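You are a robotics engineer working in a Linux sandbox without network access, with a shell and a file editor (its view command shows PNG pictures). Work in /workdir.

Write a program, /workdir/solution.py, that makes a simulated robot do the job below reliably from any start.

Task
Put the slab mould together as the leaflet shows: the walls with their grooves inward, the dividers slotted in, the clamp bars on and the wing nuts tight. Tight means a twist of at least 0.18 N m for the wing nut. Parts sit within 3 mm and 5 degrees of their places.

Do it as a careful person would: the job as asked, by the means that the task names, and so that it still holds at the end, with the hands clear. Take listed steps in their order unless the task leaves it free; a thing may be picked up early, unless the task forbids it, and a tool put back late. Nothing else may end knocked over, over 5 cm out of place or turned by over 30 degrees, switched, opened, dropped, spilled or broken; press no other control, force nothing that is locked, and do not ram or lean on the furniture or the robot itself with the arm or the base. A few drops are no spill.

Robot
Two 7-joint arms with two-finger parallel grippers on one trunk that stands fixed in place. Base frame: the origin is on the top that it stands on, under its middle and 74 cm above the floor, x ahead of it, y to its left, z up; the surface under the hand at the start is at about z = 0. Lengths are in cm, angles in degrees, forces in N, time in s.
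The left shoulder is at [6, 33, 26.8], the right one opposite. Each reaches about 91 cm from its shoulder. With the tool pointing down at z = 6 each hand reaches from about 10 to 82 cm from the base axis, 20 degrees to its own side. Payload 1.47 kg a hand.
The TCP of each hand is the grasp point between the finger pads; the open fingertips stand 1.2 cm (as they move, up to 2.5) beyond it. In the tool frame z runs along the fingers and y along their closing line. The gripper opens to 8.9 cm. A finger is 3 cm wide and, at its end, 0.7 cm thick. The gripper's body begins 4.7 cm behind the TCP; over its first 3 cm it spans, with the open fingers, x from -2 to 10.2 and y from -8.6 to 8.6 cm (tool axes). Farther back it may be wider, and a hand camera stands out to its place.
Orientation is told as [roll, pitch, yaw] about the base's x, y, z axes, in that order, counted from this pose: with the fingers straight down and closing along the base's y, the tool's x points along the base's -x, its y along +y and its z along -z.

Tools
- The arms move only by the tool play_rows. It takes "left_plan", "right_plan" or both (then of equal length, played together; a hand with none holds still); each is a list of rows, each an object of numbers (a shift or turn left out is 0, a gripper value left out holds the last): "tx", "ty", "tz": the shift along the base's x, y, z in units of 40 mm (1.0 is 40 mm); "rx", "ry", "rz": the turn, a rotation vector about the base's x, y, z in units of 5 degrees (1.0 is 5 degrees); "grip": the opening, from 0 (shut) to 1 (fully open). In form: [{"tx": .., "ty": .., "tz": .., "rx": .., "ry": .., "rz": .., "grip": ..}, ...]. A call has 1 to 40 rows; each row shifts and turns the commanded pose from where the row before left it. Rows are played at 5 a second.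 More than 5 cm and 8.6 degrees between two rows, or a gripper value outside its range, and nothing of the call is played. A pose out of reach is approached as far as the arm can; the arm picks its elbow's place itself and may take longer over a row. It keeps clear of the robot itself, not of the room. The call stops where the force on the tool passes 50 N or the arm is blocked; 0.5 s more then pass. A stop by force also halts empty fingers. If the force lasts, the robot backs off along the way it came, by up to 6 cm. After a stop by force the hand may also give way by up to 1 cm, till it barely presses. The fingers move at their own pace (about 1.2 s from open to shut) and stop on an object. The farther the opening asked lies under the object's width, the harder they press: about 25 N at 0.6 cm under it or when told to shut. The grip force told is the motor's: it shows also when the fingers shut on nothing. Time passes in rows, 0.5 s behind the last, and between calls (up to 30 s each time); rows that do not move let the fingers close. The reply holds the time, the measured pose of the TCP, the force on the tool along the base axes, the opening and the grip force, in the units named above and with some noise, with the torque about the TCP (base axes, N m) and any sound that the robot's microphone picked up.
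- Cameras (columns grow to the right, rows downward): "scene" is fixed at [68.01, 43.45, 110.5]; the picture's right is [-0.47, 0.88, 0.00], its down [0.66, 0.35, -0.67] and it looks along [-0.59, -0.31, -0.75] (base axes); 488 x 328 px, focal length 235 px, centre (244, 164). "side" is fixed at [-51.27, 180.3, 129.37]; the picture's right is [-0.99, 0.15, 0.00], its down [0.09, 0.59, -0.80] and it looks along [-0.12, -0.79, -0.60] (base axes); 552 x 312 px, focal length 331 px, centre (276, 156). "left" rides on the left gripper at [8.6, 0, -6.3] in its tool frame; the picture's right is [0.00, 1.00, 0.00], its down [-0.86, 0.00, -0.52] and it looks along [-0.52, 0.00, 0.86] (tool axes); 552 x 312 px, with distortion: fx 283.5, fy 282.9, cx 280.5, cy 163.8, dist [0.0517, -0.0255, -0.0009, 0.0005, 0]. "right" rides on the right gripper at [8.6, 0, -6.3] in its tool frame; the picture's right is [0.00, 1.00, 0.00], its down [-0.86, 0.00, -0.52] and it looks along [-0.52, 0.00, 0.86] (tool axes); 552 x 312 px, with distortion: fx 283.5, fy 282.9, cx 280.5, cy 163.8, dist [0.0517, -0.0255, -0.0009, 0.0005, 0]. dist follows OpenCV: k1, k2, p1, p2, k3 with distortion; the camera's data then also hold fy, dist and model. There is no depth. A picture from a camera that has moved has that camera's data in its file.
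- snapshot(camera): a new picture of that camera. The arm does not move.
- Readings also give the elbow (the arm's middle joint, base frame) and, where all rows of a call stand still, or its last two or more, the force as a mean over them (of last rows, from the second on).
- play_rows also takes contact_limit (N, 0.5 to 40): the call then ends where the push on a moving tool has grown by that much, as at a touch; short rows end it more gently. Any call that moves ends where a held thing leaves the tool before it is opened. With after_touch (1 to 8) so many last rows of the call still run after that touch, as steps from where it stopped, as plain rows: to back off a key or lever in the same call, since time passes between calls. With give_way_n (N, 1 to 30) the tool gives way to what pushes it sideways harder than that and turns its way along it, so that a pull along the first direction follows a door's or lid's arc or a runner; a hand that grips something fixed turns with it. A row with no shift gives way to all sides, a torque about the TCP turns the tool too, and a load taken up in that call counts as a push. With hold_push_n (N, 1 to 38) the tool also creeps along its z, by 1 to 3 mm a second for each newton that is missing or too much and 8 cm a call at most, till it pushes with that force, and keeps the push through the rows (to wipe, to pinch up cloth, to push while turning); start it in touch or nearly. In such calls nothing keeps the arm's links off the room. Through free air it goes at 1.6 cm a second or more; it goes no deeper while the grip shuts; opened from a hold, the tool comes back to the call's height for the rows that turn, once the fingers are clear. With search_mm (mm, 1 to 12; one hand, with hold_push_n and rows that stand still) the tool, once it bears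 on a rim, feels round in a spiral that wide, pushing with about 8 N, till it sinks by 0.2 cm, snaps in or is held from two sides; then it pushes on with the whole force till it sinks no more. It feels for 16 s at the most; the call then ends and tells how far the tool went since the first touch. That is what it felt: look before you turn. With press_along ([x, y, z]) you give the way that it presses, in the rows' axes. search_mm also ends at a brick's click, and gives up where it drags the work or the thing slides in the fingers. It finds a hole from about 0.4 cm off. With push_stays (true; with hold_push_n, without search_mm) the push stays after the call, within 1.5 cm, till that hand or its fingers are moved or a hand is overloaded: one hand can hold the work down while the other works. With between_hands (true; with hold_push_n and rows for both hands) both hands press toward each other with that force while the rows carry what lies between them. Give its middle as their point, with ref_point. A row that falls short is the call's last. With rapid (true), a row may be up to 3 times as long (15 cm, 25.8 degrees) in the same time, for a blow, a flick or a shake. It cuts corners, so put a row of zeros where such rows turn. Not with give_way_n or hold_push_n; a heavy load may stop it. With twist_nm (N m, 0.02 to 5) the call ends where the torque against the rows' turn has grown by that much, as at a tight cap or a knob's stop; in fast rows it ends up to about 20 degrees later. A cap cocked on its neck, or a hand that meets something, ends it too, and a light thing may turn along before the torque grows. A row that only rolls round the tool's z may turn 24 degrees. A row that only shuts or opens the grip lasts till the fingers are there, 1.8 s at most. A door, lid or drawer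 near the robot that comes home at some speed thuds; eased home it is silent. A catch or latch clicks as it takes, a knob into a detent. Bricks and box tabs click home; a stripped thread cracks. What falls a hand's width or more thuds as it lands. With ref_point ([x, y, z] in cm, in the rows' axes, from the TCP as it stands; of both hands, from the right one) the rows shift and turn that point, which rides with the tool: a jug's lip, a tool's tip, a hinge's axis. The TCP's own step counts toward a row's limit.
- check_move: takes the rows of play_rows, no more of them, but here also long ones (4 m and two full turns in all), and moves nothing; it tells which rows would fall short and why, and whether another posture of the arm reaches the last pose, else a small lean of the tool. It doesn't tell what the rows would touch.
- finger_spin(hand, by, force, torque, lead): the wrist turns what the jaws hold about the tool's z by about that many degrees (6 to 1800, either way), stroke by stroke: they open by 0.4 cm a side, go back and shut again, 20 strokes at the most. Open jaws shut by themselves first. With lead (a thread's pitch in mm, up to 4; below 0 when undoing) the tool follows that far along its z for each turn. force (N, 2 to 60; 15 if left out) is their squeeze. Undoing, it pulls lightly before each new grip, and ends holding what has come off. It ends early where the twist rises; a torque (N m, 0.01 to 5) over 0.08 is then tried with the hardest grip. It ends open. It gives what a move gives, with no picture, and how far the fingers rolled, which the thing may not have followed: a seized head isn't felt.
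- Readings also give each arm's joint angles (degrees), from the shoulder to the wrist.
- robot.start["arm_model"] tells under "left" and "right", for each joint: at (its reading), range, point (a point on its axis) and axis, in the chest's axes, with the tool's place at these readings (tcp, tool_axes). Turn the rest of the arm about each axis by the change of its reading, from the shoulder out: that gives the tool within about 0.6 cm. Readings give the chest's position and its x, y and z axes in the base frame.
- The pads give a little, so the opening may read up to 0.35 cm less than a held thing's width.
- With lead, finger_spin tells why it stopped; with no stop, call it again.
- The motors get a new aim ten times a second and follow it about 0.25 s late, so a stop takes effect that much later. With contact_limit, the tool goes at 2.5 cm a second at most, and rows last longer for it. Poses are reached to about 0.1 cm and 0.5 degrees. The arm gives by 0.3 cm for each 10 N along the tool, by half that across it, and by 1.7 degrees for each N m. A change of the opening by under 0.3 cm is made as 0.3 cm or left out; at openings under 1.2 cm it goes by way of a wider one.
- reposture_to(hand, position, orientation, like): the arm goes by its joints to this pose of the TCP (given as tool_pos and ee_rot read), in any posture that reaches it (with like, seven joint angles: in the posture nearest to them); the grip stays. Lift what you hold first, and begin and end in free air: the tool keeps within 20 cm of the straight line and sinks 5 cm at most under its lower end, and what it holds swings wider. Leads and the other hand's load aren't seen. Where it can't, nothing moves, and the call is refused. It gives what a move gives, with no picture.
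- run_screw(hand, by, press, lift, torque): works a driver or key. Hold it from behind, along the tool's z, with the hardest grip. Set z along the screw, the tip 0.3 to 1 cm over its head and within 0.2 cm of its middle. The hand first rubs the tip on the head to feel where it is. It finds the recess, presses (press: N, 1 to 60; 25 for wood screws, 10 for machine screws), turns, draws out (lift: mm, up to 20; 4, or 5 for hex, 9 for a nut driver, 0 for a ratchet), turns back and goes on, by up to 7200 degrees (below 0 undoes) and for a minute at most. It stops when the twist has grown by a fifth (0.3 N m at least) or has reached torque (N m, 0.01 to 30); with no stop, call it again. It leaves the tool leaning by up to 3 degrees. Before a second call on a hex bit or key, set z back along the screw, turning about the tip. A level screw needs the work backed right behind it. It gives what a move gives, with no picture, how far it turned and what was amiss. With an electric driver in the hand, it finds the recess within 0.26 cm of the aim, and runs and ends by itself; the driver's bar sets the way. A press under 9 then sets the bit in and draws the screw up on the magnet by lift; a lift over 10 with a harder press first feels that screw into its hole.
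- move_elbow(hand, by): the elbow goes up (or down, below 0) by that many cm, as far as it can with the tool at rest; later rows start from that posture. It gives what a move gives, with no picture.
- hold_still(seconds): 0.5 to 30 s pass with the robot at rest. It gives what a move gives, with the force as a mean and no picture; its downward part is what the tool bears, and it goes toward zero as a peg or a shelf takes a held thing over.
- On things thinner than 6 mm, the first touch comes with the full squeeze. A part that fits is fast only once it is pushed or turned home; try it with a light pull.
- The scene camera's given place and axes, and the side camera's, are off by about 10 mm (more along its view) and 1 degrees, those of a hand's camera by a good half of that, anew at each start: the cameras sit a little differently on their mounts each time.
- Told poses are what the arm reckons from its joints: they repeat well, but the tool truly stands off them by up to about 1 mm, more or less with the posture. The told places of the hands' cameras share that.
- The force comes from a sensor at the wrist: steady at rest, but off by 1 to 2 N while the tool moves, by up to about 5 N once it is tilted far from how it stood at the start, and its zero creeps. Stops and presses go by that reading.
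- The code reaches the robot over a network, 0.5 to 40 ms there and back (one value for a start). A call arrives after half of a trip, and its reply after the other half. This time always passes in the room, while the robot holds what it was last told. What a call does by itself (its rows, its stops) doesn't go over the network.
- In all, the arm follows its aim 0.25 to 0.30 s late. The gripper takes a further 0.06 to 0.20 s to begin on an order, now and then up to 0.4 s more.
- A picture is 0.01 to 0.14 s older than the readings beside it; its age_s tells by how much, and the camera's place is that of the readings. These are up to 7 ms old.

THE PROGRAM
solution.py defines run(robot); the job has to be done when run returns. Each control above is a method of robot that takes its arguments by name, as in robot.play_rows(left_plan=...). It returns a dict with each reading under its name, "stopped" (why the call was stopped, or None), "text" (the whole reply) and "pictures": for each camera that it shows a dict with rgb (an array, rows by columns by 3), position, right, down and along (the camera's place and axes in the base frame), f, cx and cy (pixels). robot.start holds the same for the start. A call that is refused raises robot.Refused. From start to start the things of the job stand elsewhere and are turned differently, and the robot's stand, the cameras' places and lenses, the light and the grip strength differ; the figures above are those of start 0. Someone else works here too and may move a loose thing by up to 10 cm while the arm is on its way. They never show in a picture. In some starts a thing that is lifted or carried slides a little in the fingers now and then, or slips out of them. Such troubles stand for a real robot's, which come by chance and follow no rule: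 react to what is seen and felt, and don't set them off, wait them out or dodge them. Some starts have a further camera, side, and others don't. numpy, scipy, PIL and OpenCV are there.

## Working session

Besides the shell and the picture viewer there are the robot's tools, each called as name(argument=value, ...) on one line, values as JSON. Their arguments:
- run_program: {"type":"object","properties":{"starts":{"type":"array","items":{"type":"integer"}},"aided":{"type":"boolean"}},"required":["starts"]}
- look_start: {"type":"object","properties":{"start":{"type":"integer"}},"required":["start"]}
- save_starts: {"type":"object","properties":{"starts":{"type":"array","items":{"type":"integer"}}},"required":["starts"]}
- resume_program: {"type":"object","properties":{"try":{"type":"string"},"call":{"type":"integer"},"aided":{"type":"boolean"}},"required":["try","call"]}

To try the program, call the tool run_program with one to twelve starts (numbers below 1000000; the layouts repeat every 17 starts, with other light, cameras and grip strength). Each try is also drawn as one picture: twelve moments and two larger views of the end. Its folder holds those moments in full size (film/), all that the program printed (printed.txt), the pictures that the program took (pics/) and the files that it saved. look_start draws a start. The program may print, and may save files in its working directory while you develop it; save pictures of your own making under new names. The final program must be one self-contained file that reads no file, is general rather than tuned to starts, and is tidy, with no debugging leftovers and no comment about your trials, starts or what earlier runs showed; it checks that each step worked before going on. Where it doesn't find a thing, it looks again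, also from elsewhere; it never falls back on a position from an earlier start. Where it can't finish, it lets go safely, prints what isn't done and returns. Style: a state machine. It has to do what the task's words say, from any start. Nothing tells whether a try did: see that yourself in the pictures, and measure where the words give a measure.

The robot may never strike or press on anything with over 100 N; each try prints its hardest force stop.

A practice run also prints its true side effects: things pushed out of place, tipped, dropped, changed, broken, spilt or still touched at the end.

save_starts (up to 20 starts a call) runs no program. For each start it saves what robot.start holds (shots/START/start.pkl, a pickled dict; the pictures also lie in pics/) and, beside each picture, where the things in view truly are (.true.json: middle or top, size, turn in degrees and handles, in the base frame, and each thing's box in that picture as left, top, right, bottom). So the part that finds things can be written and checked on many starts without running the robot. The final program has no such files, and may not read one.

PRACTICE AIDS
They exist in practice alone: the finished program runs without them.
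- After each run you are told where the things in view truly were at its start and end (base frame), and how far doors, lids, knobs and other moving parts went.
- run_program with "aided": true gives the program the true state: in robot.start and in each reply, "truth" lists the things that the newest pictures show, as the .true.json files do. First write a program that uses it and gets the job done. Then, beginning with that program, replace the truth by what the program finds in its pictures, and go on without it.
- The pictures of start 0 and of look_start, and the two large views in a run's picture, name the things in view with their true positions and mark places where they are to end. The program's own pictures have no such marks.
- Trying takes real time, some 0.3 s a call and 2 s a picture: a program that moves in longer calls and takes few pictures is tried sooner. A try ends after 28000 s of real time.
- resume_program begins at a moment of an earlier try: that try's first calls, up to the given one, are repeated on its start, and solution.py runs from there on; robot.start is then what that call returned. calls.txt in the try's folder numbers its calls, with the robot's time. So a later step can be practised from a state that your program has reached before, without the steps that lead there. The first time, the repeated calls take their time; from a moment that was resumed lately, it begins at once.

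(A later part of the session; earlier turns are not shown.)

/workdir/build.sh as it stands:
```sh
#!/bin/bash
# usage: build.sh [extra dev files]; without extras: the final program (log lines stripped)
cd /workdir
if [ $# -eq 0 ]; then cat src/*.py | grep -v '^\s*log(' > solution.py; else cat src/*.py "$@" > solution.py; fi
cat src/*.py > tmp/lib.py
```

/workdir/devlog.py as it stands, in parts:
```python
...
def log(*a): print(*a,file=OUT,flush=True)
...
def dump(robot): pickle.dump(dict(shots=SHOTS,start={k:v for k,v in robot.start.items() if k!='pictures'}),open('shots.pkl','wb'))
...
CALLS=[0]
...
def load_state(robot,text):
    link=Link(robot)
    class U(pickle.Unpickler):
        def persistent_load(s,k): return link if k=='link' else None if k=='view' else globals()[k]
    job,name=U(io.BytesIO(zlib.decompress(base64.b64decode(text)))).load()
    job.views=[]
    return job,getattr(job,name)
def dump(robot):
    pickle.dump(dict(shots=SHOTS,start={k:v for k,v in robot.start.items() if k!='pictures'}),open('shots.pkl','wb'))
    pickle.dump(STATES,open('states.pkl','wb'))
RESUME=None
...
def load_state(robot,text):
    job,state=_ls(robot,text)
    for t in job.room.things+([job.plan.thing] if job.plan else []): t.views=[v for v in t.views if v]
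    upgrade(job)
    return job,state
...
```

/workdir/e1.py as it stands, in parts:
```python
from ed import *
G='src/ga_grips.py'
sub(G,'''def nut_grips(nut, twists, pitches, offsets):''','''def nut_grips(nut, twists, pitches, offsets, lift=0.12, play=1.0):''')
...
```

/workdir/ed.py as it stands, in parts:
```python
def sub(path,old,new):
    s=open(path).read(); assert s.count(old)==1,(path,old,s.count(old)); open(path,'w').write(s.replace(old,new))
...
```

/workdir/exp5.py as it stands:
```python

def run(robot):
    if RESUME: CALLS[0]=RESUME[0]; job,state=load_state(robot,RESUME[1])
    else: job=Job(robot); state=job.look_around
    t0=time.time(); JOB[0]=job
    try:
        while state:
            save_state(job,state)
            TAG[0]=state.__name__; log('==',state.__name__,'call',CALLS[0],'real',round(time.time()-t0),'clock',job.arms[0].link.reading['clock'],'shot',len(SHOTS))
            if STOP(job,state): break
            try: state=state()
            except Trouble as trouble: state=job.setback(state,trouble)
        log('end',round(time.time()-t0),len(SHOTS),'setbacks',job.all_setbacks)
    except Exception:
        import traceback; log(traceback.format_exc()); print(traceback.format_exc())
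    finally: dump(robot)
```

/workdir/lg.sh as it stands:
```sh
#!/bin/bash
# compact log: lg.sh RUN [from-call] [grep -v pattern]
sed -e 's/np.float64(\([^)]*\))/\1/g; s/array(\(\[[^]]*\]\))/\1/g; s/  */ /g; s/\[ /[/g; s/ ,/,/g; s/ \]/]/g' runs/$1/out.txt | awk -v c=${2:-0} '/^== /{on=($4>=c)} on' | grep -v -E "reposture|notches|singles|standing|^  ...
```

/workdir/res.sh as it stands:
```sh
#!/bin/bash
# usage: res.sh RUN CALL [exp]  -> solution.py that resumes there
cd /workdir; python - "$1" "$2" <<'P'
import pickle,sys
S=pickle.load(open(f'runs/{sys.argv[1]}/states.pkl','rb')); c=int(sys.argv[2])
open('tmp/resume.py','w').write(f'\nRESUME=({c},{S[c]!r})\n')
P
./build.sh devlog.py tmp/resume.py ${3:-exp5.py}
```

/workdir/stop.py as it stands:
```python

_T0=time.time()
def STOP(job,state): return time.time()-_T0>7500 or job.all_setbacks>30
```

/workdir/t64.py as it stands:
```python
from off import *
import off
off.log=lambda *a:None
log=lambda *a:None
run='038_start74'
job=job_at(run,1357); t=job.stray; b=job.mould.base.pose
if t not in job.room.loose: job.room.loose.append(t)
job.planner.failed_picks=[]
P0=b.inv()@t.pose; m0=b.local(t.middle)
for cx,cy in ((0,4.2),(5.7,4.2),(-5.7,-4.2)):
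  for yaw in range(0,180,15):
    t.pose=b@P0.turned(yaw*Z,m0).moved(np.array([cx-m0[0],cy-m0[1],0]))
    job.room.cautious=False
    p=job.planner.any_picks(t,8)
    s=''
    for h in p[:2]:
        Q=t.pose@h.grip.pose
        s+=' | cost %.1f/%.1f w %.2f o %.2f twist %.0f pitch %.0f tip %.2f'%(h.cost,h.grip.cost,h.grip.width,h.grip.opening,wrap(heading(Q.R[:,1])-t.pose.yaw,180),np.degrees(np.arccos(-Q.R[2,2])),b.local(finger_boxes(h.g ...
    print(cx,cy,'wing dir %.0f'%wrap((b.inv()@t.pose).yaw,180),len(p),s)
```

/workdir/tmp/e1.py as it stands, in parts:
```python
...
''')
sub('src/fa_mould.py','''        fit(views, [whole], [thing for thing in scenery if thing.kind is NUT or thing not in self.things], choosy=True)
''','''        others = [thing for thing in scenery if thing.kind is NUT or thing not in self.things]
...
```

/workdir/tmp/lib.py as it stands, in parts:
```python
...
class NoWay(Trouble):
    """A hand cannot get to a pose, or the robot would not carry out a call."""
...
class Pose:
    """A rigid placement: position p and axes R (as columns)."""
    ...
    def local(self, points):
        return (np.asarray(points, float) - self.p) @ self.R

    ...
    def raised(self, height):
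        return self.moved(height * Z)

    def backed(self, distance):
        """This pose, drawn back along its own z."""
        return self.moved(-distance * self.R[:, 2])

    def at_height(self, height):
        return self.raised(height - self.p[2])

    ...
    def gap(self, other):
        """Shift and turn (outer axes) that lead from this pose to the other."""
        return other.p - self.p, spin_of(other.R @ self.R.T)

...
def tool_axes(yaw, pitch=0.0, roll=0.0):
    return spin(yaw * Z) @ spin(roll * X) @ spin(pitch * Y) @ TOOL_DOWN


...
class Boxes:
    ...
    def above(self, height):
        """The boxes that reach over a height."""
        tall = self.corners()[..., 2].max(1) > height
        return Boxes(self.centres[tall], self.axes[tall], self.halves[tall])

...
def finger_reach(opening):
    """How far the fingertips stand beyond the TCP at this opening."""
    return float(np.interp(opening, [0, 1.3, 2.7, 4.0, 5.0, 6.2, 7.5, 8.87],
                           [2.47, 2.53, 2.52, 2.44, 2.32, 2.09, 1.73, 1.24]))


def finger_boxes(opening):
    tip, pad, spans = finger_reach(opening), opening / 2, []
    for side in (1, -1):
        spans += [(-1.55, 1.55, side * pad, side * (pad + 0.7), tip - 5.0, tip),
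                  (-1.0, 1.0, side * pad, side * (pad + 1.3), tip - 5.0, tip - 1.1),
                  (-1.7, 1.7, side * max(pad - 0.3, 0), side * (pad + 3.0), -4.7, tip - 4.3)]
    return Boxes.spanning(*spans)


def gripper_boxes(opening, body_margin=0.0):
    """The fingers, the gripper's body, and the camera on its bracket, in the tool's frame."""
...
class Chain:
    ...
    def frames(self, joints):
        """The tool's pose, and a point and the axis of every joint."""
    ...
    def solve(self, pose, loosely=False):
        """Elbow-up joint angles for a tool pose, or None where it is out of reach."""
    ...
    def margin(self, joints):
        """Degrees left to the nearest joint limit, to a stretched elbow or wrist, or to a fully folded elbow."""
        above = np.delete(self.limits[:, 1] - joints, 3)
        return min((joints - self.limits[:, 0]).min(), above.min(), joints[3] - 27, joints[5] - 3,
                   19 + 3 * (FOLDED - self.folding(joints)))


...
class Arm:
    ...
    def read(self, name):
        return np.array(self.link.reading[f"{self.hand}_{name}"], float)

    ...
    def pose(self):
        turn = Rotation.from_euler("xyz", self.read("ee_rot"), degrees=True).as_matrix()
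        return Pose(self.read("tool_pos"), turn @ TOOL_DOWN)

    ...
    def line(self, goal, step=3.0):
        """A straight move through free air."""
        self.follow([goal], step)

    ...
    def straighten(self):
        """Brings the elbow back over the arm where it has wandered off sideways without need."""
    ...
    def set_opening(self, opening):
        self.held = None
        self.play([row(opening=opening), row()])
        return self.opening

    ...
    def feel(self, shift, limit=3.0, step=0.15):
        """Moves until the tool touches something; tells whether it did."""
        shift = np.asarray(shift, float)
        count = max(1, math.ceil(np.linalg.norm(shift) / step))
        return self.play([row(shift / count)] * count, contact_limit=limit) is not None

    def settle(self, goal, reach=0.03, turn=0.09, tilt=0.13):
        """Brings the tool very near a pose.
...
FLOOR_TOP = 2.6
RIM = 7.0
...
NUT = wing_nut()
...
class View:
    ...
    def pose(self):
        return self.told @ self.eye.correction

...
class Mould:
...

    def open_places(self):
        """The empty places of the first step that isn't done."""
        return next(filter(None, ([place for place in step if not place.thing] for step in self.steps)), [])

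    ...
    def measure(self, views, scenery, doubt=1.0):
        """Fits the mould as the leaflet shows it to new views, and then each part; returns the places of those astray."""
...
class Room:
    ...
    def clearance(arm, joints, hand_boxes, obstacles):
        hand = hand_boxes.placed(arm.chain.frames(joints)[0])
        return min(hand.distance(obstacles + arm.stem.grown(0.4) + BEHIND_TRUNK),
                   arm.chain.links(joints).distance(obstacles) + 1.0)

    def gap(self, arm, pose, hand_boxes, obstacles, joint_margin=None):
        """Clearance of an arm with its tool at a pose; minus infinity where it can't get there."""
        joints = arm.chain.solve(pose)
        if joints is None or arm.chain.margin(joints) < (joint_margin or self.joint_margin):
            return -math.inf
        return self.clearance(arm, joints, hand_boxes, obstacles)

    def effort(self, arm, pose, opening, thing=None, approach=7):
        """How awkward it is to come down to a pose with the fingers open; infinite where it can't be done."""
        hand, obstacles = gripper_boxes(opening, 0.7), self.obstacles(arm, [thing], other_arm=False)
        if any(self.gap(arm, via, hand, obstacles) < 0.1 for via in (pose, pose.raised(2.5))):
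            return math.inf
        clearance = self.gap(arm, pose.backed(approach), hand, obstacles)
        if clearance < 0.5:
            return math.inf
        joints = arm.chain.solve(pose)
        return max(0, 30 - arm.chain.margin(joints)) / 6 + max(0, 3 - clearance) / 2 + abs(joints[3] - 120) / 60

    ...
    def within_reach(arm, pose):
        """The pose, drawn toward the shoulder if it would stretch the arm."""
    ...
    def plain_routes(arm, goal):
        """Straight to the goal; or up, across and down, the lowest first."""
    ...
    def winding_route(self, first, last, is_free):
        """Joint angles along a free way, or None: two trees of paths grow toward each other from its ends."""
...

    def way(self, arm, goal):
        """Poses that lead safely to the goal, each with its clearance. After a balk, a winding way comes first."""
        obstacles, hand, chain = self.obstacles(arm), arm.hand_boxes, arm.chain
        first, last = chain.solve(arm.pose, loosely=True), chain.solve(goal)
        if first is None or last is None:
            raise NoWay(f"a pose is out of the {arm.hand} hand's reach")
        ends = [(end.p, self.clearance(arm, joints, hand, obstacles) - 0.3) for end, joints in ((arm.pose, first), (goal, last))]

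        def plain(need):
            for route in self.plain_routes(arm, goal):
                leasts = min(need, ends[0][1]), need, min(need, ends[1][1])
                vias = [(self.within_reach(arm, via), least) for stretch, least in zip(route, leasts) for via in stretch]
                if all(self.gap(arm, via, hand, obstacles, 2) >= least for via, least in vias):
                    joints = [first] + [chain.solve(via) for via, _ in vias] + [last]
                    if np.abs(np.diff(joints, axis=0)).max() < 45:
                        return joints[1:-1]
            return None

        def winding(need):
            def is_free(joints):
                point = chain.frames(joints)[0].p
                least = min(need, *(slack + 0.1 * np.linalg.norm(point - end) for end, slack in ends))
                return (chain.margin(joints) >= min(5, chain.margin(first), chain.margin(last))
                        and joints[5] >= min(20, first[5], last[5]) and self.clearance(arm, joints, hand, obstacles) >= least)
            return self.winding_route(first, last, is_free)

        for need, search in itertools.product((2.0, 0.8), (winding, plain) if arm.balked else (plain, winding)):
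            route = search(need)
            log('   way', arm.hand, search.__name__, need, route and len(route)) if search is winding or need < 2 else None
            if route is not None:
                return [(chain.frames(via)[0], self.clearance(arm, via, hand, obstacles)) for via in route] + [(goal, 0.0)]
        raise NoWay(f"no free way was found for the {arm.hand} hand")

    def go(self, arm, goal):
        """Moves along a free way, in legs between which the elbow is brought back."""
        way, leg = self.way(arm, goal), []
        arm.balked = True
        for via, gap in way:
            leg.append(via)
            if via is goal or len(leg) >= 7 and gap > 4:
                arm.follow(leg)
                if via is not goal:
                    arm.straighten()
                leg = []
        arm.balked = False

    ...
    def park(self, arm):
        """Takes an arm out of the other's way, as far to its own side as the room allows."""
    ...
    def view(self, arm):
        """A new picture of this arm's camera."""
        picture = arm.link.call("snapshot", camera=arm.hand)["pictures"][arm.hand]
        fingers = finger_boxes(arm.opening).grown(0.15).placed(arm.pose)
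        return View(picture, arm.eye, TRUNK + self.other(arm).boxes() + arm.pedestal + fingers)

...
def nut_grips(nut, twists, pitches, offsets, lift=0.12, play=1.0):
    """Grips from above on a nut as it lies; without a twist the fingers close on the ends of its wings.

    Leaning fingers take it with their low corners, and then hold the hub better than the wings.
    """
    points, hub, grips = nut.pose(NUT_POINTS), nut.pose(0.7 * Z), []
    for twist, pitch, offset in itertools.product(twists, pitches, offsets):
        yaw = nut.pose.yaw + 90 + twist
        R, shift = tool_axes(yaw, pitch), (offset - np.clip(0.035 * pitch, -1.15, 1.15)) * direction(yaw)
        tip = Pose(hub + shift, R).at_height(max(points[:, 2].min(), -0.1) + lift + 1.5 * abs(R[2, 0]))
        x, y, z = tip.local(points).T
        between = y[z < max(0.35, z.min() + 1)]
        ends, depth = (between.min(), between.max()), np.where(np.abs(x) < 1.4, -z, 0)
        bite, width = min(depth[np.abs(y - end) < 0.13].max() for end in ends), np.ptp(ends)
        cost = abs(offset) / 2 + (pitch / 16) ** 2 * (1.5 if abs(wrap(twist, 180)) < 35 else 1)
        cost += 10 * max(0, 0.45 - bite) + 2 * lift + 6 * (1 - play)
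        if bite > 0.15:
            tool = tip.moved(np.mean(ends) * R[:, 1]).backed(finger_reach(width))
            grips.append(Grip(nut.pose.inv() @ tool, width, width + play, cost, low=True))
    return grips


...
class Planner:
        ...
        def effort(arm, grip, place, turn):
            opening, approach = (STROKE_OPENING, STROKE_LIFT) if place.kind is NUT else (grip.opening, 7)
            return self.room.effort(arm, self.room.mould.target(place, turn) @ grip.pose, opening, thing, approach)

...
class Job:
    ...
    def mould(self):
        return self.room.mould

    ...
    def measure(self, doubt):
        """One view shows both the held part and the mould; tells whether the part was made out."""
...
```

```bash
cd /workdir && cat > exp13.py <<'E'

def run(robot):
    CALLS[0]=RESUME[0]; job,state=load_state(robot,RESUME[1]); room=job.room; arm=job.arms[0]; b=job.mould.base.pose
    try:
        room.park(job.arms[1])
        c=b((0,-4.2,3))
        def probe(o,x,y):
            opts=[Pose(b((x,y,FLOOR_TOP)),tool_axes(b.yaw+k)).backed(finger_reach(o)) for k in (0,180)]
            g=min(opts,key=lambda p:room.effort(arm,p.raised(4),0))
            if np.linalg.norm(arm.pose.p-g.p)>9: room.go(arm,g.raised(7)); arm.straighten(); job.mould.measure([room.view(arm)],room.things); return probe(o,x,y)
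            arm.line(g.raised(5.5)); arm.settle(g.raised(5.0),reach=0.05,turn=0.3,tilt=0.3)
            t=arm.feel(-5.4*Z,limit=2.5,step=0.15); p=b.local(arm.pose(finger_reach(arm.opening)*Z))
            log('probe o %.2f d %.2f x %.2f'%(arm.opening,p[1]+8.2-arm.opening/2,p[0]),t,'depth below rim %.2f'%(RIM-p[2]),p,arm.read('contact_force')@b.R)
            arm.line(arm.pose.at_height(g.p[2]+5.5),step=1)
        for o in (2.5,4.3):
            arm.set_opening(o)
            for d in (0.85,1.1,1.35,1.6,1.85,2.2,2.7) if o<3 else (0.85,1.1,1.35,1.6,1.85):
                b=job.mould.base.pose; probe(o,0,-8.2+o/2+d)
        arm.set_opening(2.5)
        for x in (0.8,0.95,1.05): probe(2.5,x,-4.2)
    except Exception:
        import traceback; log(traceback.format_exc())
    finally: dump(robot)
E
./res.sh 033_start74 1300 exp13.py
```

```text
(no output)
```

resume_program(try="033_start74", call=1300, aided=true)

```text
start 74: the program ran to its end; ended at 2821 s after 92 calls; force stops 0; side effects: none; picture: runs/039_start74/film.png
truly, at the start (base frame, cm): slab mould base middle [32.9, -3.0, 4.7], turned -93.0 degrees; long wall middle [35.9, 20.0, 3.3], turned -180.0 degrees; short wall middle [35.9, 30.0, 3.3], turned -180.0 degrees; one-slot divider middle [35.8, -25.0, 3.0], turned -180.0 degrees; clamp bar middle [32.8, -33.6, 1.4], turned -180.0 degrees; long wall middle [35.9, 15.0, 3.3], turned -180.0 degrees; short wall middle [35.9, 25.0, 3.3], turned -180.0 degrees; one-slot divider middle [35.8, -28.7, 3.0], turned -180.0 degrees; clamp bar middle [32.8, -38.8, 1.4], turned -180.0 degrees; two-slot divider middle [35.8, -21.3, 3.0], turned -180.0 degrees; wing nut middle [32.4, 35.3, 0.6], turned 44.0 degrees; parts holder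 middle [32.8, -30.3, 1.0], turned -90.0 degrees; parts holder middle [32.9, 22.5, 1.0], turned -90.0 degrees; soap blackberry middle [42.4, -46.0, 1.4], turned -90.0 degrees; leaflet middle [59.5, -3.0, 13.3], turned -89.0 degrees; green cake slice middle [33.1, -48.6, 3.1], turned 90.0 degrees
truly, at the end (base frame, cm): slab mould base middle [32.9, -3.0, 4.7], turned -92.0 degrees; long wall middle [24.1, -2.7, 4.5], turned -92.0 degrees; short wall middle [32.6, -12.1, 4.5], turned -2.0 degrees; one-slot divider middle [32.8, -5.9, 4.8], turned 178.0 degrees; clamp bar middle [32.4, -12.0, 7.6], turned 178.0 degrees; long wall middle [41.8, -3.4, 4.5], turned 88.0 degrees; short wall middle [33.3, 6.0, 4.5], turned 178.0 degrees; one-slot divider middle [33.1, -0.2, 4.8], turned 178.0 degrees; clamp bar middle [33.2, 6.0, 7.6], turned 178.0 degrees; two-slot divider middle [32.9, -3.0, 4.8], turned -92.0 degrees; wing nut middle [31.0, -3.8, 3.2], turned -103.0 degrees; wing nut middle [22.3, 6.4, 9.3], turned 57.0 degrees; wing nut middle [43.5, -12.5, 9.3], turned -4.0 degrees; leaflet middle [59.5, -3.0, 13.3], turned -89.0 degrees; parts holder middle [32.9, 22.4, 1.0], turned -90.0 degrees; parts holder middle [32.8, -30.3, 1.0], turned -90.0 degrees
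```

```bash
cd /workdir && grep -v "reposture\|mould q\|singles" runs/039_start74/out.txt | cut -c1-200
```

```text
probe o 2.48 d 0.83 x -0.03 True depth below rim 0.69 [-0.025 -6.131  6.306] [0.181 0.409 0.8  ]
probe o 2.48 d 1.13 x -0.05 True depth below rim 0.75 [-0.047 -5.832  6.247] [-0.233  0.791  0.8  ]
probe o 2.48 d 1.39 x -0.02 True depth below rim 4.12 [-0.018 -5.571  2.877] [0.559 1.024 0.   ]
probe o 2.48 d 1.64 x 0.02 True depth below rim 4.36 [ 0.021 -5.32   2.637] [0.275 0.612 0.4  ]
probe o 2.48 d 1.79 x 0.01 True depth below rim 4.34 [ 0.005 -5.171  2.657] [0.267 0.812 0.6  ]
probe o 2.48 d 2.15 x 0.01 True depth below rim 4.35 [ 0.01  -4.81   2.647] [0.188 0.308 0.4  ]
probe o 2.48 d 2.67 x -0.03 True depth below rim 4.35 [-0.034 -4.288  2.647] [0.471 0.72  0.8  ]
probe o 4.28 d 0.85 x -0.04 True depth below rim 0.78 [-0.044 -5.207  6.223] [-0.016  0.4    0.6  ]
probe o 4.28 d 1.05 x -0.03 True depth below rim 0.77 [-0.026 -5.01   6.233] [0.092 0.204 0.6  ]
probe o 4.28 d 1.38 x -0.02 True depth below rim 4.12 [-0.02  -4.68   2.883] [-0.045  1.099  0.2  ]
probe o 4.28 d 1.57 x 0.01 True depth below rim 4.31 [ 0.013 -4.488  2.693] [-0.237  0.891  0.9  ]
probe o 4.28 d 1.81 x 0.01 True depth below rim 4.36 [ 0.013 -4.254  2.643] [-0.316  0.387  0.4  ]
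probe o 2.48 d 2.72 x 0.77 True depth below rim 4.36 [ 0.768 -4.243  2.637] [-0.124  0.595  0.5  ]
probe o 2.48 d 2.69 x 0.92 True depth below rim 4.35 [ 0.92  -4.272  2.647] [-0.532  0.779  0.7  ]
probe o 2.48 d 2.71 x 1.03 True depth below rim 4.35 [ 1.029 -4.248  2.647] [-0.416  0.383  0.6  ]
```

```bash
cd /workdir && cat ed.py && cat > e2.py <<'E'
from ed import *
sub('c_arm','tip - 5.0, tip - 1.1),','tip - 5.0, tip - 0.7),')
sub('c_arm','-4.7, tip - 4.3)]','-4.7, tip - 4.6)]')
sub('g_room','''        hand, obstacles = gripper_boxes(opening, 0.7), self.obstacles(arm, [thing], other_arm=False)
''','''        hand = gripper_boxes(opening, 0.7 if self.cautious else 0.15)
        obstacles = self.obstacles(arm, [thing], other_arm=False)
''')
E
PYTHONPATH=. python e2.py && ./build.sh devlog.py stop.py exp5.py && python t64.py
```

```text
def sub(path,old,new):
    s=open(path).read(); assert s.count(old)==1,(path,old,s.count(old)); open(path,'w').write(s.replace(old,new))
def between(path,a,b,new):
    s=open(path).read(); assert s.count(a)==1,(a,s.count(a)); i=s.index(a); j=s.index(b,i+1) if b else len(s); open(path,'w').write(s[:i]+new+s[j:])Traceback (most recent call last):
  File "/workdir/e2.py", line 2, in <module>
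    sub('c_arm','tip - 5.0, tip - 1.1),','tip - 5.0, tip - 0.7),')
    ~~~^^^^^^^^^^^^^^^^^^^^^^^^^^^^^^^^^^^^^^^^^^^^^^^^^^^^^^^^^^^
  File "/workdir/ed.py", line 2, in sub
    s=open(path).read(); assert s.count(old)==1,(path,old,s.count(old)); open(path,'w').write(s.replace(old,new))
      ~~~~^^^^^^
FileNotFoundError: [Errno 2] No such file or directory: 'c_arm'
```

```bash
cd /workdir && cat > ed.py <<'E'
import os
def _p(path): return path if os.path.exists(path) else f'/workdir/src/{path}.py'
def sub(path,old,new):
    path=_p(path); s=open(path).read(); assert s.count(old)==1,(path,old,s.count(old)); open(path,'w').write(s.replace(old,new))
def between(path,a,b,new):
    path=_p(path); s=open(path).read(); assert s.count(a)==1,(a,s.count(a)); i=s.index(a); j=s.index(b,i+1) if b else len(s); open(path,'w').write(s[:i]+new+s[j:])
E
PYTHONPATH=. python e2.py && ./build.sh devlog.py stop.py exp5.py && python t64.py
```

```text
0 4.2 wing dir -9 0 
0 4.2 wing dir 6 4  | cost 7.8/7.3 w 2.99 o 3.39 twist 60 pitch 0 tip 0.40 | cost 7.8/7.3 w 2.99 o 3.39 twist 60 pitch 0 tip 0.40
0 4.2 wing dir 21 8  | cost 4.2/3.7 w 2.99 o 3.99 twist 60 pitch 0 tip 0.40 | cost 4.2/3.7 w 2.99 o 3.99 twist 60 pitch 0 tip 0.40
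0 4.2 wing dir 36 8  | cost 1.5/0.2 w 3.35 o 4.35 twist 45 pitch 0 tip 0.02 | cost 1.8/0.5 w 3.35 o 4.35 twist 45 pitch 0 tip 0.02
0 4.2 wing dir 51 8  | cost 0.9/0.2 w 3.64 o 4.64 twist 30 pitch 0 tip 0.02 | cost 0.9/0.2 w 3.64 o 4.64 twist 30 pitch 0 tip 0.02
0 4.2 wing dir 66 8  | cost 0.9/0.2 w 3.69 o 4.69 twist 15 pitch 0 tip 0.02 | cost 0.9/0.2 w 3.69 o 4.69 twist 15 pitch 0 tip 0.02
0 4.2 wing dir 81 8  | cost 0.9/0.2 w 3.54 o 4.54 twist 0 pitch 0 tip 0.02 | cost 0.9/0.2 w 3.54 o 4.54 twist -0 pitch 0 tip 0.02
0 4.2 wing dir -84 8  | cost 1.0/0.2 w 3.54 o 4.54 twist 0 pitch 0 tip 0.02 | cost 1.1/0.5 w 3.54 o 4.54 twist 0 pitch 0 tip 0.02
0 4.2 wing dir -69 8  | cost 2.9/2.2 w 3.61 o 4.61 twist -30 pitch 0 tip 0.02 | cost 2.9/2.2 w 3.61 o 4.61 twist -30 pitch 0 tip 0.02
0 4.2 wing dir -54 8  | cost 2.9/2.2 w 3.61 o 4.61 twist -30 pitch 0 tip 0.02 | cost 3.5/2.2 w 3.61 o 4.61 twist -30 pitch 0 tip 0.02
0 4.2 wing dir -39 8  | cost 3.2/2.5 w 3.32 o 4.32 twist -45 pitch nan tip 0.02 | cost 3.5/2.2 w 3.32 o 4.32 twist -45 pitch nan tip 0.02
0 4.2 wing dir -24 0 
5.7 4.2 wing dir -9 0 
5.7 4.2 wing dir 6 0 
5.7 4.2 wing dir 21 0 
5.7 4.2 wing dir 36 0 
5.7 4.2 wing dir 51 8  | cost 2.3/0.5 w 3.35 o 4.35 twist 45 pitch 0 tip 0.02 | cost 2.3/0.5 w 3.35 o 4.35 twist 45 pitch 0 tip 0.02
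5.7 4.2 wing dir 66 8  | cost 1.8/0.5 w 3.64 o 4.64 twist 30 pitch 0 tip 0.02 | cost 1.8/0.5 w 3.64 o 4.64 twist 30 pitch 0 tip 0.02
5.7 4.2 wing dir 81 8  | cost 1.8/0.5 w 3.69 o 4.69 twist 15 pitch 0 tip 0.02 | cost 1.8/0.5 w 3.69 o 4.69 twist 15 pitch 0 tip 0.02
5.7 4.2 wing dir -84 8  | cost 1.8/0.5 w 3.54 o 4.54 twist 0 pitch 0 tip 0.02 | cost 1.8/0.5 w 3.54 o 4.54 twist -0 pitch 0 tip 0.02
5.7 4.2 wing dir -69 4  | cost 3.8/2.5 w 3.65 o 4.65 twist -15 pitch 0 tip 0.02 | cost 3.8/2.5 w 3.65 o 4.65 twist -15 pitch 0 tip 0.02
5.7 4.2 wing dir -54 4  | cost 3.8/2.5 w 3.61 o 4.61 twist -30 pitch 0 tip 0.02 | cost 3.8/2.5 w 3.61 o 4.61 twist -30 pitch 0 tip 0.02
5.7 4.2 wing dir -39 2  | cost 4.3/2.5 w 3.32 o 4.32 twist -45 pitch nan tip 0.02 | cost 4.3/2.5 w 3.32 o 4.32 twist -45 pitch nan tip 0.02
5.7 4.2 wing dir -24 0 
-5.7 -4.2 wing dir -9 0 
-5.7 -4.2 wing dir 6 0 
-5.7 -4.2 wing dir 21 0 
-5.7 -4.2 wing dir 36 8  | cost 4.3/3.7 w 2.99 o 3.99 twist 60 pitch 0 tip 0.40 | cost 4.6/4.0 w 2.99 o 3.99 twist 60 pitch 0 tip 0.40
-5.7 -4.2 wing dir 51 8  | cost 1.0/0.2 w 3.35 o 4.35 twist 45 pitch 0 tip 0.02 | cost 1.4/0.2 w 3.35 o 4.35 twist 45 pitch 0 tip 0.02
-5.7 -4.2 wing dir 66 8  | cost 1.0/0.2 w 3.64 o 4.64 twist 30 pitch 0 tip 0.02 | cost 1.3/0.2 w 3.64 o 4.64 twist 30 pitch 0 tip 0.02
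-5.7 -4.2 wing dir 81 8  | cost 1.0/0.2 w 3.69 o 4.69 twist 15 pitch 0 tip 0.02 | cost 1.3/0.2 w 3.69 o 4.69 twist 15 pitch 0 tip 0.02
-5.7 -4.2 wing dir -84 8  | cost 1.0/0.2 w 3.54 o 4.54 twist 0 pitch 0 tip 0.02 | cost 1.3/0.2 w 3.54 o 4.54 twist -0 pitch 0 tip 0.02
-5.7 -4.2 wing dir -69 4  | cost 3.0/2.2 w 3.65 o 4.65 twist -15 pitch 0 tip 0.02 | cost 3.3/2.2 w 3.65 o 4.65 twist -15 pitch 0 tip 0.02
-5.7 -4.2 wing dir -54 4  | cost 3.0/2.2 w 3.61 o 4.61 twist -30 pitch 0 tip 0.02 | cost 3.3/2.2 w 3.61 o 4.61 twist -30 pitch 0 tip 0.02
-5.7 -4.2 wing dir -39 4  | cost 3.0/2.2 w 3.32 o 4.32 twist -45 pitch nan tip 0.02 | cost 3.3/2.2 w 3.32 o 4.32 twist -45 pitch nan tip 0.02
-5.7 -4.2 wing dir -24 0 /workdir/t64.py:18: RuntimeWarning: invalid value encountered in arccos
  s+=' | cost %.1f/%.1f w %.2f o %.2f twist %.0f pitch %.0f tip %.2f'%(h.cost,h.grip.cost,h.grip.width,h.grip.opening,wrap(heading(Q.R[:,1])-t.pose.yaw,180),np.degrees(np.arccos(-Q.R[2,2])),b.local(finger_boxes(h.grip.width).placed(Q).corners().reshape(-1,3))[:,2].min()-2.6)
```

```bash
cd /workdir && cat > e2.py <<'E'
from ed import *
sub('ga_grips','if bite > 0.15:','if bite > 0.05:')
E
PYTHONPATH=. python e2.py && ./build.sh devlog.py stop.py exp5.py && python t64.py 2>&1 | grep "dir -9\|dir 6 \|dir 21\|dir -24\|dir 36"; ./res.sh 033_start74 1300 exp11.py
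```

```text
0 4.2 wing dir -9 8  | cost 4.8/4.3 w 2.71 o 3.71 twist 75 pitch 0 tip 0.40 | cost 4.8/4.3 w 2.71 o 3.71 twist 75 pitch 0 tip 0.40
0 4.2 wing dir 6 8  | cost 4.8/4.3 w 2.71 o 3.71 twist 75 pitch 0 tip 0.40 | cost 4.8/4.3 w 2.71 o 3.71 twist 75 pitch 0 tip 0.40
0 4.2 wing dir 21 8  | cost 4.2/3.7 w 2.99 o 3.99 twist 60 pitch 0 tip 0.40 | cost 4.2/3.7 w 2.99 o 3.99 twist 60 pitch 0 tip 0.40
0 4.2 wing dir 36 8  | cost 1.5/0.2 w 3.35 o 4.35 twist 45 pitch 0 tip 0.02 | cost 1.8/0.5 w 3.35 o 4.35 twist 45 pitch 0 tip 0.02
0 4.2 wing dir -24 8  | cost 5.3/4.8 w 2.34 o 3.34 twist -90 pitch 0 tip 0.40 | cost 5.3/4.8 w 2.34 o 3.34 twist 90 pitch 0 tip 0.40
5.7 4.2 wing dir -9 0 
5.7 4.2 wing dir 6 0 
5.7 4.2 wing dir 21 0 
5.7 4.2 wing dir 36 8  | cost 5.6/4.6 w 2.99 o 3.99 twist 60 pitch 0 tip 0.40 | cost 5.6/4.6 w 2.99 o 3.99 twist 60 pitch 0 tip 0.40
5.7 4.2 wing dir -24 0 
-5.7 -4.2 wing dir -9 8  | cost 5.2/4.6 w 2.34 o 3.34 twist 90 pitch 0 tip 0.40 | cost 5.2/4.6 w 2.34 o 3.34 twist -90 pitch 0 tip 0.40
-5.7 -4.2 wing dir 6 8  | cost 5.2/4.6 w 2.34 o 3.34 twist -90 pitch 0 tip 0.40 | cost 5.5/4.6 w 2.34 o 3.34 twist -90 pitch 0 tip 0.40
-5.7 -4.2 wing dir 21 8  | cost 5.2/4.6 w 2.71 o 3.71 twist 75 pitch 0 tip 0.40 | cost 5.5/4.6 w 2.71 o 3.71 twist 75 pitch 0 tip 0.40
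-5.7 -4.2 wing dir 36 8  | cost 4.3/3.7 w 2.99 o 3.99 twist 60 pitch 0 tip 0.40 | cost 4.6/4.0 w 2.99 o 3.99 twist 60 pitch 0 tip 0.40
-5.7 -4.2 wing dir -24 0 
```

resume_program(try="033_start74", call=1300, aided=true)

```text
start 74: the program ran to its end; ended at 3013 s after 174 calls; force stops 0; side effects: slab nut0 is still touched; picture: runs/040_start74/film.png
truly, at the start (base frame, cm): slab mould base middle [32.9, -3.0, 4.7], turned -93.0 degrees; long wall middle [35.9, 20.0, 3.3], turned -180.0 degrees; short wall middle [35.9, 30.0, 3.3], turned -180.0 degrees; one-slot divider middle [35.8, -25.0, 3.0], turned -180.0 degrees; clamp bar middle [32.8, -33.6, 1.4], turned -180.0 degrees; long wall middle [35.9, 15.0, 3.3], turned -180.0 degrees; short wall middle [35.9, 25.0, 3.3], turned -180.0 degrees; one-slot divider middle [35.8, -28.7, 3.0], turned -180.0 degrees; clamp bar middle [32.8, -38.8, 1.4], turned -180.0 degrees; two-slot divider middle [35.8, -21.3, 3.0], turned -180.0 degrees; wing nut middle [32.4, 35.3, 0.6], turned 44.0 degrees; parts holder middle [32.8, -30.3, 1.0], turned -90.0 degrees; parts holder middle [32.9, 22.5, 1.0], turned -90.0 degrees; soap blackberry middle [42.4, -46.0, 1.4], turned -90.0 degrees; leaflet middle [59.5, -3.0, 13.3], turned -89.0 degrees; green cake slice middle [33.1, -48.6, 3.1], turned 90.0 degrees
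truly, at the end (base frame, cm): slab mould base middle [32.9, -3.0, 4.7], turned -92.0 degrees; long wall middle [24.1, -2.7, 4.5], turned -92.0 degrees; short wall middle [32.6, -12.1, 4.5], turned -2.0 degrees; one-slot divider middle [32.8, -5.9, 4.8], turned 178.0 degrees; clamp bar middle [32.5, -12.0, 7.6], turned 178.0 degrees; long wall middle [41.7, -3.4, 4.5], turned 88.0 degrees; short wall middle [33.3, 6.0, 4.5], turned 178.0 degrees; one-slot divider middle [33.1, -0.2, 4.8], turned 178.0 degrees; clamp bar middle [33.3, 6.0, 7.6], turned 178.0 degrees; two-slot divider middle [32.9, -3.0, 4.8], turned -92.0 degrees; wing nut middle [39.9, -27.6, 9.7], turned 8.0 degrees; wing nut middle [43.5, -12.5, 9.3], turned -4.0 degrees; wing nut middle [44.3, 5.5, 9.3], turned 85.0 degrees; parts holder middle [32.8, -30.3, 1.0], turned -90.0 degrees; soap blackberry middle [42.4, -46.0, 1.4], turned -90.0 degrees; green cake slice middle [33.1, -48.6, 3.1], turned 90.0 degrees
Setback: the wing nut had to be pushed free.
Setback: the wing nut had to be pushed free.
```

```bash
cd /workdir && W=230 ./lg.sh 040_start74 1300 "nut?\|brass" | head -120
```

```text
== search_near call 1300 real 0 clock 2615.4 shot 0
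 truth [([31.0, -3.8, 3.2], -103.0, 102), ([22.3, 6.4, 9.3], 57.0, 0), ([43.5, -12.5, 9.3], -4.0, 0), ([44.3, 5.5, 9.3], 85.0, 0)]
 brass [(0.5, [31.2, -3.8, 3.2]), (0.22, [22.2, 3.9, 3.2]), (0.2, [22.0, -8.6, 3.2]), (0.19, [27.5, 8.2, 3.2]), (0.17, [22.0, -4.6, 3.2])]
 nut? q 0.75 [31.228 -3.825 3.2] [30.965 -3.824 3.22] 2
 nut? q 0.06 [26.228 8.425 8.5] [26.067 9.519 3.642] 2
 nut? q 0.23 [27.978 -3.075 8.5] [27.592 -2.672 9.253] 4
 nut? q 0.59 [30.965 -3.824 3.22] [30.866 -3.78 3.435] 5
 find wing nut [30.978 -3.825 2.] [([30.866, -3.78, 3.435], [-0.099, 0.904, -0.417])]
== choose call 1319 real 22 clock 2645.3 shot 7
 plan wing nut [30.866 -3.78 3.435] [('left', [-0.399, 3.301, -0.49], [0.099, -0.904, 0.417], 1.9, None, 0)] [] None
== hover call 1319 real 25 clock 2645.3 shot 7
 refit nut q 0.82 1 ([0.008, -0.012, 0.], [0., 0., -0.073])
 relocated [30.915 -3.798 3.397] [0.048 -0. -0.028] [2.14 -1.133 2.103]
== reach_down call 1332 real 46 clock 2678.3 shot 8
 down False ([0.086, -0.023, 0.321], [0.084, -0.114, -0.084])
== push_part call 1334 real 49 clock 2683.0 shot 8
 pushed True [-2.945 0.571 0.] [-2.996 0.603 -0.921] [-0.3 -0.1 -0.2] 
 TROUBLE the wing nut had to be pushed free
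== search_near call 1337 real 58 clock 2688.9 shot 8
 truth [([30.3, -3.7, 3.2], -103.0, 102), ([22.3, 6.4, 9.3], 57.0, 0), ([43.5, -12.5, 9.3], -4.0, 0), ([44.3, 5.5, 9.3], 85.0, 0)]
 brass [(0.51, [30.7, -3.7, 3.2]), (0.23, [22.2, 4.3, 3.2]), (0.21, [43.0, -11.2, 3.2]), (0.19, [27.5, 8.3, 3.2]), (0.18, [39.5, 7.8, 8.5])]
 nut? q 0.68 [30.72 -3.727 3.2] [30.205 -3.705 3.322] 3
 nut? q 0.31 [21.97 -5.477 3.2] [23.268 -5.301 3.957] 2
 nut? q 0.31 [21.72 -8.977 3.2] [23.147 -8.568 4.391] 2
 nut? q 0.31 [21.97 -2.977 3.2] [23.472 -2.892 4.452] 2
 nut? q 0.26 [40.97 -9.477 8.5] [41.282 -9.177 7.104] 2
 find wing nut [27.97 -3.227 2.] [([30.205, -3.705, 3.322], [-0.087, 0.907, -0.413])]
== choose call 1357 real 87 clock 2731.1 shot 12
 plan wing nut [30.205 -3.705 3.322] [('left', [-0.37, 3.05, -1.022], [0.087, -0.907, 0.413], 2.3, None, 0)] [] None
== hover call 1357 real 90 clock 2731.1 shot 12
 refit nut q 0.78 1 ([0.035, 0.037, -0.], [-0., -0., -0.04])
 relocated [30.245 -3.646 3.358] [0.028 0.047 0.053] [0.203 -1.096 -0.7]
== reach_down call 1367 real 111 clock 2764.4 shot 13
 down False ([-0.076, 0.039, 0.282], [0.158, -0.159, 0.189])
== push_part call 1369 real 114 clock 2769.1 shot 13
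 pushed True [-1.132 0.984 0.] [-0.914 0.851 -0.202] [1.5 -1.1 2.7] 
 TROUBLE the wing nut had to be pushed free
== search_near call 1372 real 122 clock 2773.9 shot 13
 truth [([29.5, -2.9, 3.2], -102.0, 102), ([22.3, 6.4, 9.3], 57.0, 0), ([43.5, -12.5, 9.3], -4.0, 0), ([44.3, 5.5, 9.3], 85.0, 0)]
 brass [(0.49, [29.6, -3.2, 3.2]), (0.23, [22.1, 4.1, 3.2]), (0.2, [27.4, 8.3, 3.2]), (0.18, [29.6, 8.1, 3.2]), (0.18, [21.9, -8.9, 3.2])]
 nut? q 0.63 [29.613 -3.161 3.2] [29.412 -3.022 3.273] 4
 nut? q 0.30 [21.863 -8.911 3.2] [23.107 -8.382 4.489] 2
 nut? q 0.32 [22.113 -3.911 3.2] [23.269 -3.666 4.406] 2
 nut? q 0.30 [22.113 -1.411 3.2] [23.303 -0.652 4.468] 2
 nut? q 0.32 [21.863 -6.411 3.2] [23.145 -6.023 4.186] 2
 nut? q 0.23 [26.113 -2.661 8.5] [25.701 -2.832 7.883] 4
 nut? q 0.27 [41.113 -9.661 8.5] [41.407 -9.077 7.118] 2
 nut? q 0.32 [22.363 1.839 3.2] [23.627 1.831 4.432] 2
 find wing nut [29.113 -2.661 2.] [([29.412, -3.022, 3.273], [0.038, 0.909, -0.416])]
== choose call 1391 real 151 clock 2814.9 shot 17
 plan wing nut [29.412 -3.022 3.273] [('left', [-0.152, 1.932, 0.491], [-0.038, -0.909, 0.416], 5.7, None, 0)] [] [35.709 -24.955 3.276]
== hover call 1391 real 155 clock 2814.9 shot 17
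 refit nut q 0.54 1 ([0.031, 0.063, 0.], [-0., 0., 0.02])
 relocated [29.457 -2.937 3.311] [0.054 0.114 0.029] [0.342 0.454 1.919]
== reach_down call 1402 real 175 clock 2851.6 shot 18
 down True ([0.035, 0.01, 0.203], [0.034, -0.094, 0.182])
 again ([0.035, 0.01, 0.203], [0.067, -0.188, 0.182]) [-0.3 -0.3 0.]
== pick_up call 1406 real 183 clock 2858.8 shot 18
 gripped 2.16 2.99309556444119 ([-0.035, 0.01, 0.113], [0.034, -0.094, 0.182])
== lay_down call 1410 real 192 clock 2863.7 shot 18
== search_near call 1415 real 211 clock 2878.0 shot 18
 truth [([36.2, -25.1, 1.4], -1.0, 102), ([43.5, -12.5, 9.3], -4.0, 0)]
 brass [(0.49, [36.2, -24.8, 0.9]), (0.29, [36.4, -25.0, 3.2]), (0.18, [26.4, -10.0, 8.5]), (0.18, [25.9, -14.0, 3.2]), (0.16, [39.2, -10.0, 8.5])]
 nut? q 0.84 [36.17 -24.776 0.9] [36.199 -25.197 1.365] 4
 nut? q 0.33 [25.92 -14.026 3.2] [27.365 -13.478 5.313] 2
 nut? q 0.17 [33.17 -22.026 8.5] [33.297 -21.905 8.718] 4
 nut? q 0.11 [34.92 -29.026 8.5] [34.917 -28.705 8.137] 4
 nut? q 0.35 [28.17 -13.776 3.2] [29.838 -13.697 5.105] 3
 nut? q 0.24 [38.67 -21.526 8.5] [38.644 -20.746 10.19] 4
 nut? q 0.10 [39.92 -27.026 8.5] [39.705 -26.757 7.977] 4
 nut? q 0.36 [23.42 -14.026 3.2] [25.256 -13.277 4.208] 2
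 nut? q 0.35 [42.67 -14.276 3.2] [41.089 -13.85 3.483] 4
 find wing nut [35.92 -25.026 2.] [([36.199, -25.197, 1.365], [0.141, 0.927, -0.348])]
== choose call 1435 real 241 clock 2921.6 shot 22
 plan wing nut [36.199 -25.197 1.365] [('left', [0.292, 1.607, 0.096], [-0.141, -0.927, 0.348], 0.9, None, 0), ('right', [0., 0., 3.787], [0., 0., -1.], 0.8, [-9., 11., 8.2], 240)] [[39.975, -26.872, 9.222]] None
== hover call 1435 real 242 clock 2921.6 shot 22
 refit nut q 0.88 1 ([0.02, 0.032, -0.001], [0., -0., -0.058])
 relocated [36.222 -25.161 1.387] [0.02 0.048 -0.01] [-1.834 -0.565 -0.002]
== reach_down call 1447 real 264 clock 2958.8 shot 23
 down True ([-0.024, 0.017, 0.079], [-0., 0., -0.049])
 again ([-0.034, 0.017, 0.079], [-0., 0., -0.049]) [-0.4 -0.1 -0.4]
== pick_up call 1451 real 268 clock 2965.8 shot 23
 gripped 3.52 3.5485174418497167 ([-0.004, -0.033, -0.031], [-0., 0., -0.049])
== hand_over call 1455 real 272 clock 2970.7 shot 23
 refit nut q 0.87 1 ([0.011, 0.077, -0.039], [-1.039, -0.276, 1.38])
 reach (0, 0) ([0.034, -0.046, -0.04], [0.139, -0.149, -0.138])
 taken 0.41 ([1.3, 1., 0.8], [0.18, 0.02, 0.29])
== set_level call 1474 real 314 clock 3013.0 shot 25
end 314 25 setbacks 3
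```

```bash
cd /workdir && cat > e2.py <<'E'
from ed import *
between('g_room','    def way(self, arm, goal):','    def go(self, arm, goal):','''    def way(self, arm, goal):
        """Poses that lead safely to the goal, each with its clearance. After a balk, a winding way comes first.

        If it can be done, a wing nut is carried round the mould, in whose cells it would be hard to get at.
        """
        obstacles, hand, chain = self.obstacles(arm), arm.hand_boxes, arm.chain
        first, last = chain.solve(arm.pose, loosely=True), chain.solve(goal)
        if first is None or last is None:
            raise NoWay(f"a pose is out of the {arm.hand} hand's reach")
        ends = [(end.p, self.clearance(arm, joints, hand, obstacles) - 0.3)
                for end, joints in ((arm.pose, first), (goal, last))]

        def skirts(point):
            near_ends = [self.mould.depth(end) + 0.5 - 0.3 * np.linalg.norm((point - end)[:2]) for end, _ in ends]
            return self.mould.depth(point) <= max(0, *near_ends)

        def plain(need, shy):
            for route in self.plain_routes(arm, goal):
                leasts = min(need, ends[0][1]), need, min(need, ends[1][1])
                vias = [(self.within_reach(arm, via), least) for stretch, least in zip(route, leasts) for via in stretch]
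                if all((not shy or skirts(via.p)) and self.gap(arm, via, hand, obstacles, 2) >= least for via, least in vias):
                    joints = [first] + [chain.solve(via) for via, _ in vias] + [last]
                    if np.abs(np.diff(joints, axis=0)).max() < 45:
                        return joints[1:-1]
            return None

        def winding(need, shy):
            def is_free(joints):
                point = chain.frames(joints)[0].p
                least = min(need, *(slack + 0.1 * np.linalg.norm(point - end) for end, slack in ends))
                return (chain.margin(joints) >= min(5, chain.margin(first), chain.margin(last))
                        and joints[5] >= min(20, first[5], last[5]) and (not shy or skirts(point))
                        and self.clearance(arm, joints, hand, obstacles) >= least)
            return self.winding_route(first, last, is_free)

        demands = [(2.0, True)] * bool(arm.held and arm.held.kind is NUT) + [(2.0, False), (0.8, False)]
        for demand, search in itertools.product(demands, (winding, plain) if arm.balked else (plain, winding)):
            route = search(*demand)
            log('   way', arm.hand, search.__name__, demand, route and len(route)) if search is winding or demand != demands[0] else None
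            if route is not None:
                return [(chain.frames(via)[0], self.clearance(arm, via, hand, obstacles)) for via in route] + [(goal, 0.0)]
        raise NoWay(f"no free way was found for the {arm.hand} hand")

''')
sub('fa_mould','''    def open_places(self):''','''    def depth(self, point):
        """How far a point lies inside the mould's edge, as seen from above."""
        return 11 - np.abs(self.base.pose.local(point)[:2]).max()

    def open_places(self):''')
E
PYTHONPATH=. python e2.py && ./build.sh devlog.py stop.py exp5.py && cat dry.py dryall.sh
```

```text
"""offline dry run: python dry.py RUN [v]"""
from off import *
import off
run_=sys.argv[1]; run_=run_ if '_' in run_ else ('015_start2' if run_=='2' else glob.glob(f'runs/02[23]_start{run_}')[0][5:]); verbose=len(sys.argv)>2
S=pickle.load(open(f'runs/{run_}/states.pkl','rb'))
job=job_at(run_,sorted(c for c in S if c>60)[0] if 0 else [c for c in sorted(S) if state_of(run_,c).room.loose][0])
off.log=(lambda *a: print(*a)) if verbose else (lambda *a: None)
off.said=lambda t:''
for a in job.arms: a.link.reading.setdefault('text',''); a.link.reading['text']=''
STATE=['']; ROWS=[0]; WORST={}
def play(self,rows,**o):
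    pose=self.pose; op=None
    for r in rows:
        pose=Pose(pose.p+4*np.array([r['tx'],r['ty'],r['tz']]),spin(5*np.array([r['rx'],r['ry'],r['rz']]))@pose.R)
        if 'grip' in r: op=r['grip']*FULL_OPEN
    ROWS[0]+=len(rows)
    j=self.chain.solve(pose,True)
    if j is None or self.chain.margin(j)<0: print('   UNREACHABLE',STATE[0],self.hand,pose.p,j)
    if j is None: return 'blocked'
    if op==0: op=WIDTH[0]
    put(self,pose,op); return None
WIDTH=[0]; RESTS=[]
Arm.play=play; Arm.reposture=lambda s,g: put(s,g); Arm.straighten=lambda s:None
Arm.wrench=lambda s:[]; Arm.settle=lambda s,g,**k: put(s,g); Arm.twist=lambda s,n: 0 if n==2 else 1
Room.view=lambda s,a: None; off.relocate=lambda *a:True; off.refit=lambda *a,**k:True
Mould.measure=lambda *a,**k: []
Job.measure=lambda *a:True
Job.size_up=lambda s: (print("   ASKEW",s.plan.thing.kind.name,[(h.arm.hand,h.cost,h.grip.pose.p,h.grip.pose.R[:,2],h.grip.pose.R[:,1]) for h in s.plan.holds]),s.carry)[1]
def feel(self,shift,limit=3.,step=.15):
    shift=np.array(shift,float); s=STATE[0]; touch=False
    if s=='set_level': shift=shift+Z; touch=True; R=[flat(*job.mould.base.pose(r[:3]),job.target.yaw+r[3]) for r in job.hold.place.rests]; L=job.hold.arm.load.pose; RESTS.append('%s%d/%d'%(job.hold.place.kind.name[:3],np.argmin([np.linalg.norm((r.p-L.p)[:2])+abs(wrap(r.yaw-L.yaw))-1e-3*i for i,r in enumerate(R)]),len(R)-1)) if job.hold.place.kind is not NUT else 0
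    if s=='lay_down': shift=-2*Z; touch=True
    if s=='seat' and limit==4.5: shift=(job.hold.place.home-job.foot)*Z; touch=True
    if s in('let_go','run_down'): shift=-1.6*Z; touch=True
    play(self,[row(shift)]); return touch
Arm.feel=feel
def search_near(self):
    kind,pt=self.sought
    if self.plan and self.plan.spot: t=Thing(kind,Pose(self.plan.spot(2.37*Z)+.6*Z,spin(np.random.uniform(0,360)*Z)@spin(115*X)).backed(1.05)); self.room.loose.append(t); self.stray=t; self.plan=None; return self.choose
    if self.plan and self.plan.push is not None: t=self.plan.thing; t.pose=t.pose.moved(self.plan.push-1.3*unit(self.plan.push)); self.room.loose.append(t); self.stray=t; print('   PUSHED',self.plan.push,self.hold.arm.hand,self.goal.R[:,2],self.goal.R[:,1],self.goal.p); self.plan=None; return self.choose
    print('   LOST',kind.name,pt); return None
Job.search_near=search_near
def search_wide(self): print('   NOT FOUND',self.mould.open_places()[0].kind.name); self.mould.open_places()[0].thing=Thing(self.mould.open_places()[0].kind,self.mould.target(self.mould.open_places()[0])); return self.choose
Job.search_wide=search_wide
_tn=Job.turn_nut
def tn(self,a,s,**k):
    _tn(self,a,s,**k); return STATE[0]=='tighten'
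Job.turn_nut=tn
np.random.seed(0); state=job.make_room; t0=time.time(); out=[]
while state:
    STATE[0]=n=state.__name__; t1=time.time()
    if job.plan: WIDTH[0]=job.plan.holds[1 if n=='hand_over' else 0].grip.width if n!='let_go' else 0
    if n=='make_room': WIDTH[0]=RAIL_WIDTH; b0=job.mould.base.pose.p
    if n=='tighten': WIDTH[0]=.37; job.arms[0].link.reading.update(left_wrist_torque=[0,0,1],right_wrist_torque=[0,0,1])
    if verbose: print('==',n)
    try: state=state()
    except Trouble as t: print('   in',n,job.plan and (job.plan.thing.kind.name,job.plan.thing.middle),end=' '); state=job.setback(state,t)
    if n=='make_room' and (b0!=job.mould.base.pose.p).any(): out.append('slide%s'%(job.mould.base.pose.p-b0).round(1))
    if time.time()-t1>20: print('   SLOW',n,round(time.time()-t1))
    if n=='choose' and state and state.__name__=='hover':
        p=job.plan; out.append(p.thing.kind.name[:3]+':'+''.join(h.arm.hand[0] for h in p.holds)+('*' if p.spot else '')+'%.0f'%sum(h.cost for h in p.holds))
    if job.all_setbacks>5: break
print(run_,' '.join(out),'rows',ROWS[0],'cpu',round(time.time()-t0)); print('      ',*RESTS)
#!/bin/bash
cd /workdir; L=${@:-$(seq 0 16)}
export OMP_NUM_THREADS=1 OPENBLAS_NUM_THREADS=1
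echo $L | tr ' ' '\n' | xargs -P2 -I{} sh -c 'python dry.py {} > tmp/dry{}.txt 2>&1'
for n in $L; do grep -v "put together" tmp/dry$n.txt | tail -12 | cut -c1-260; done
```

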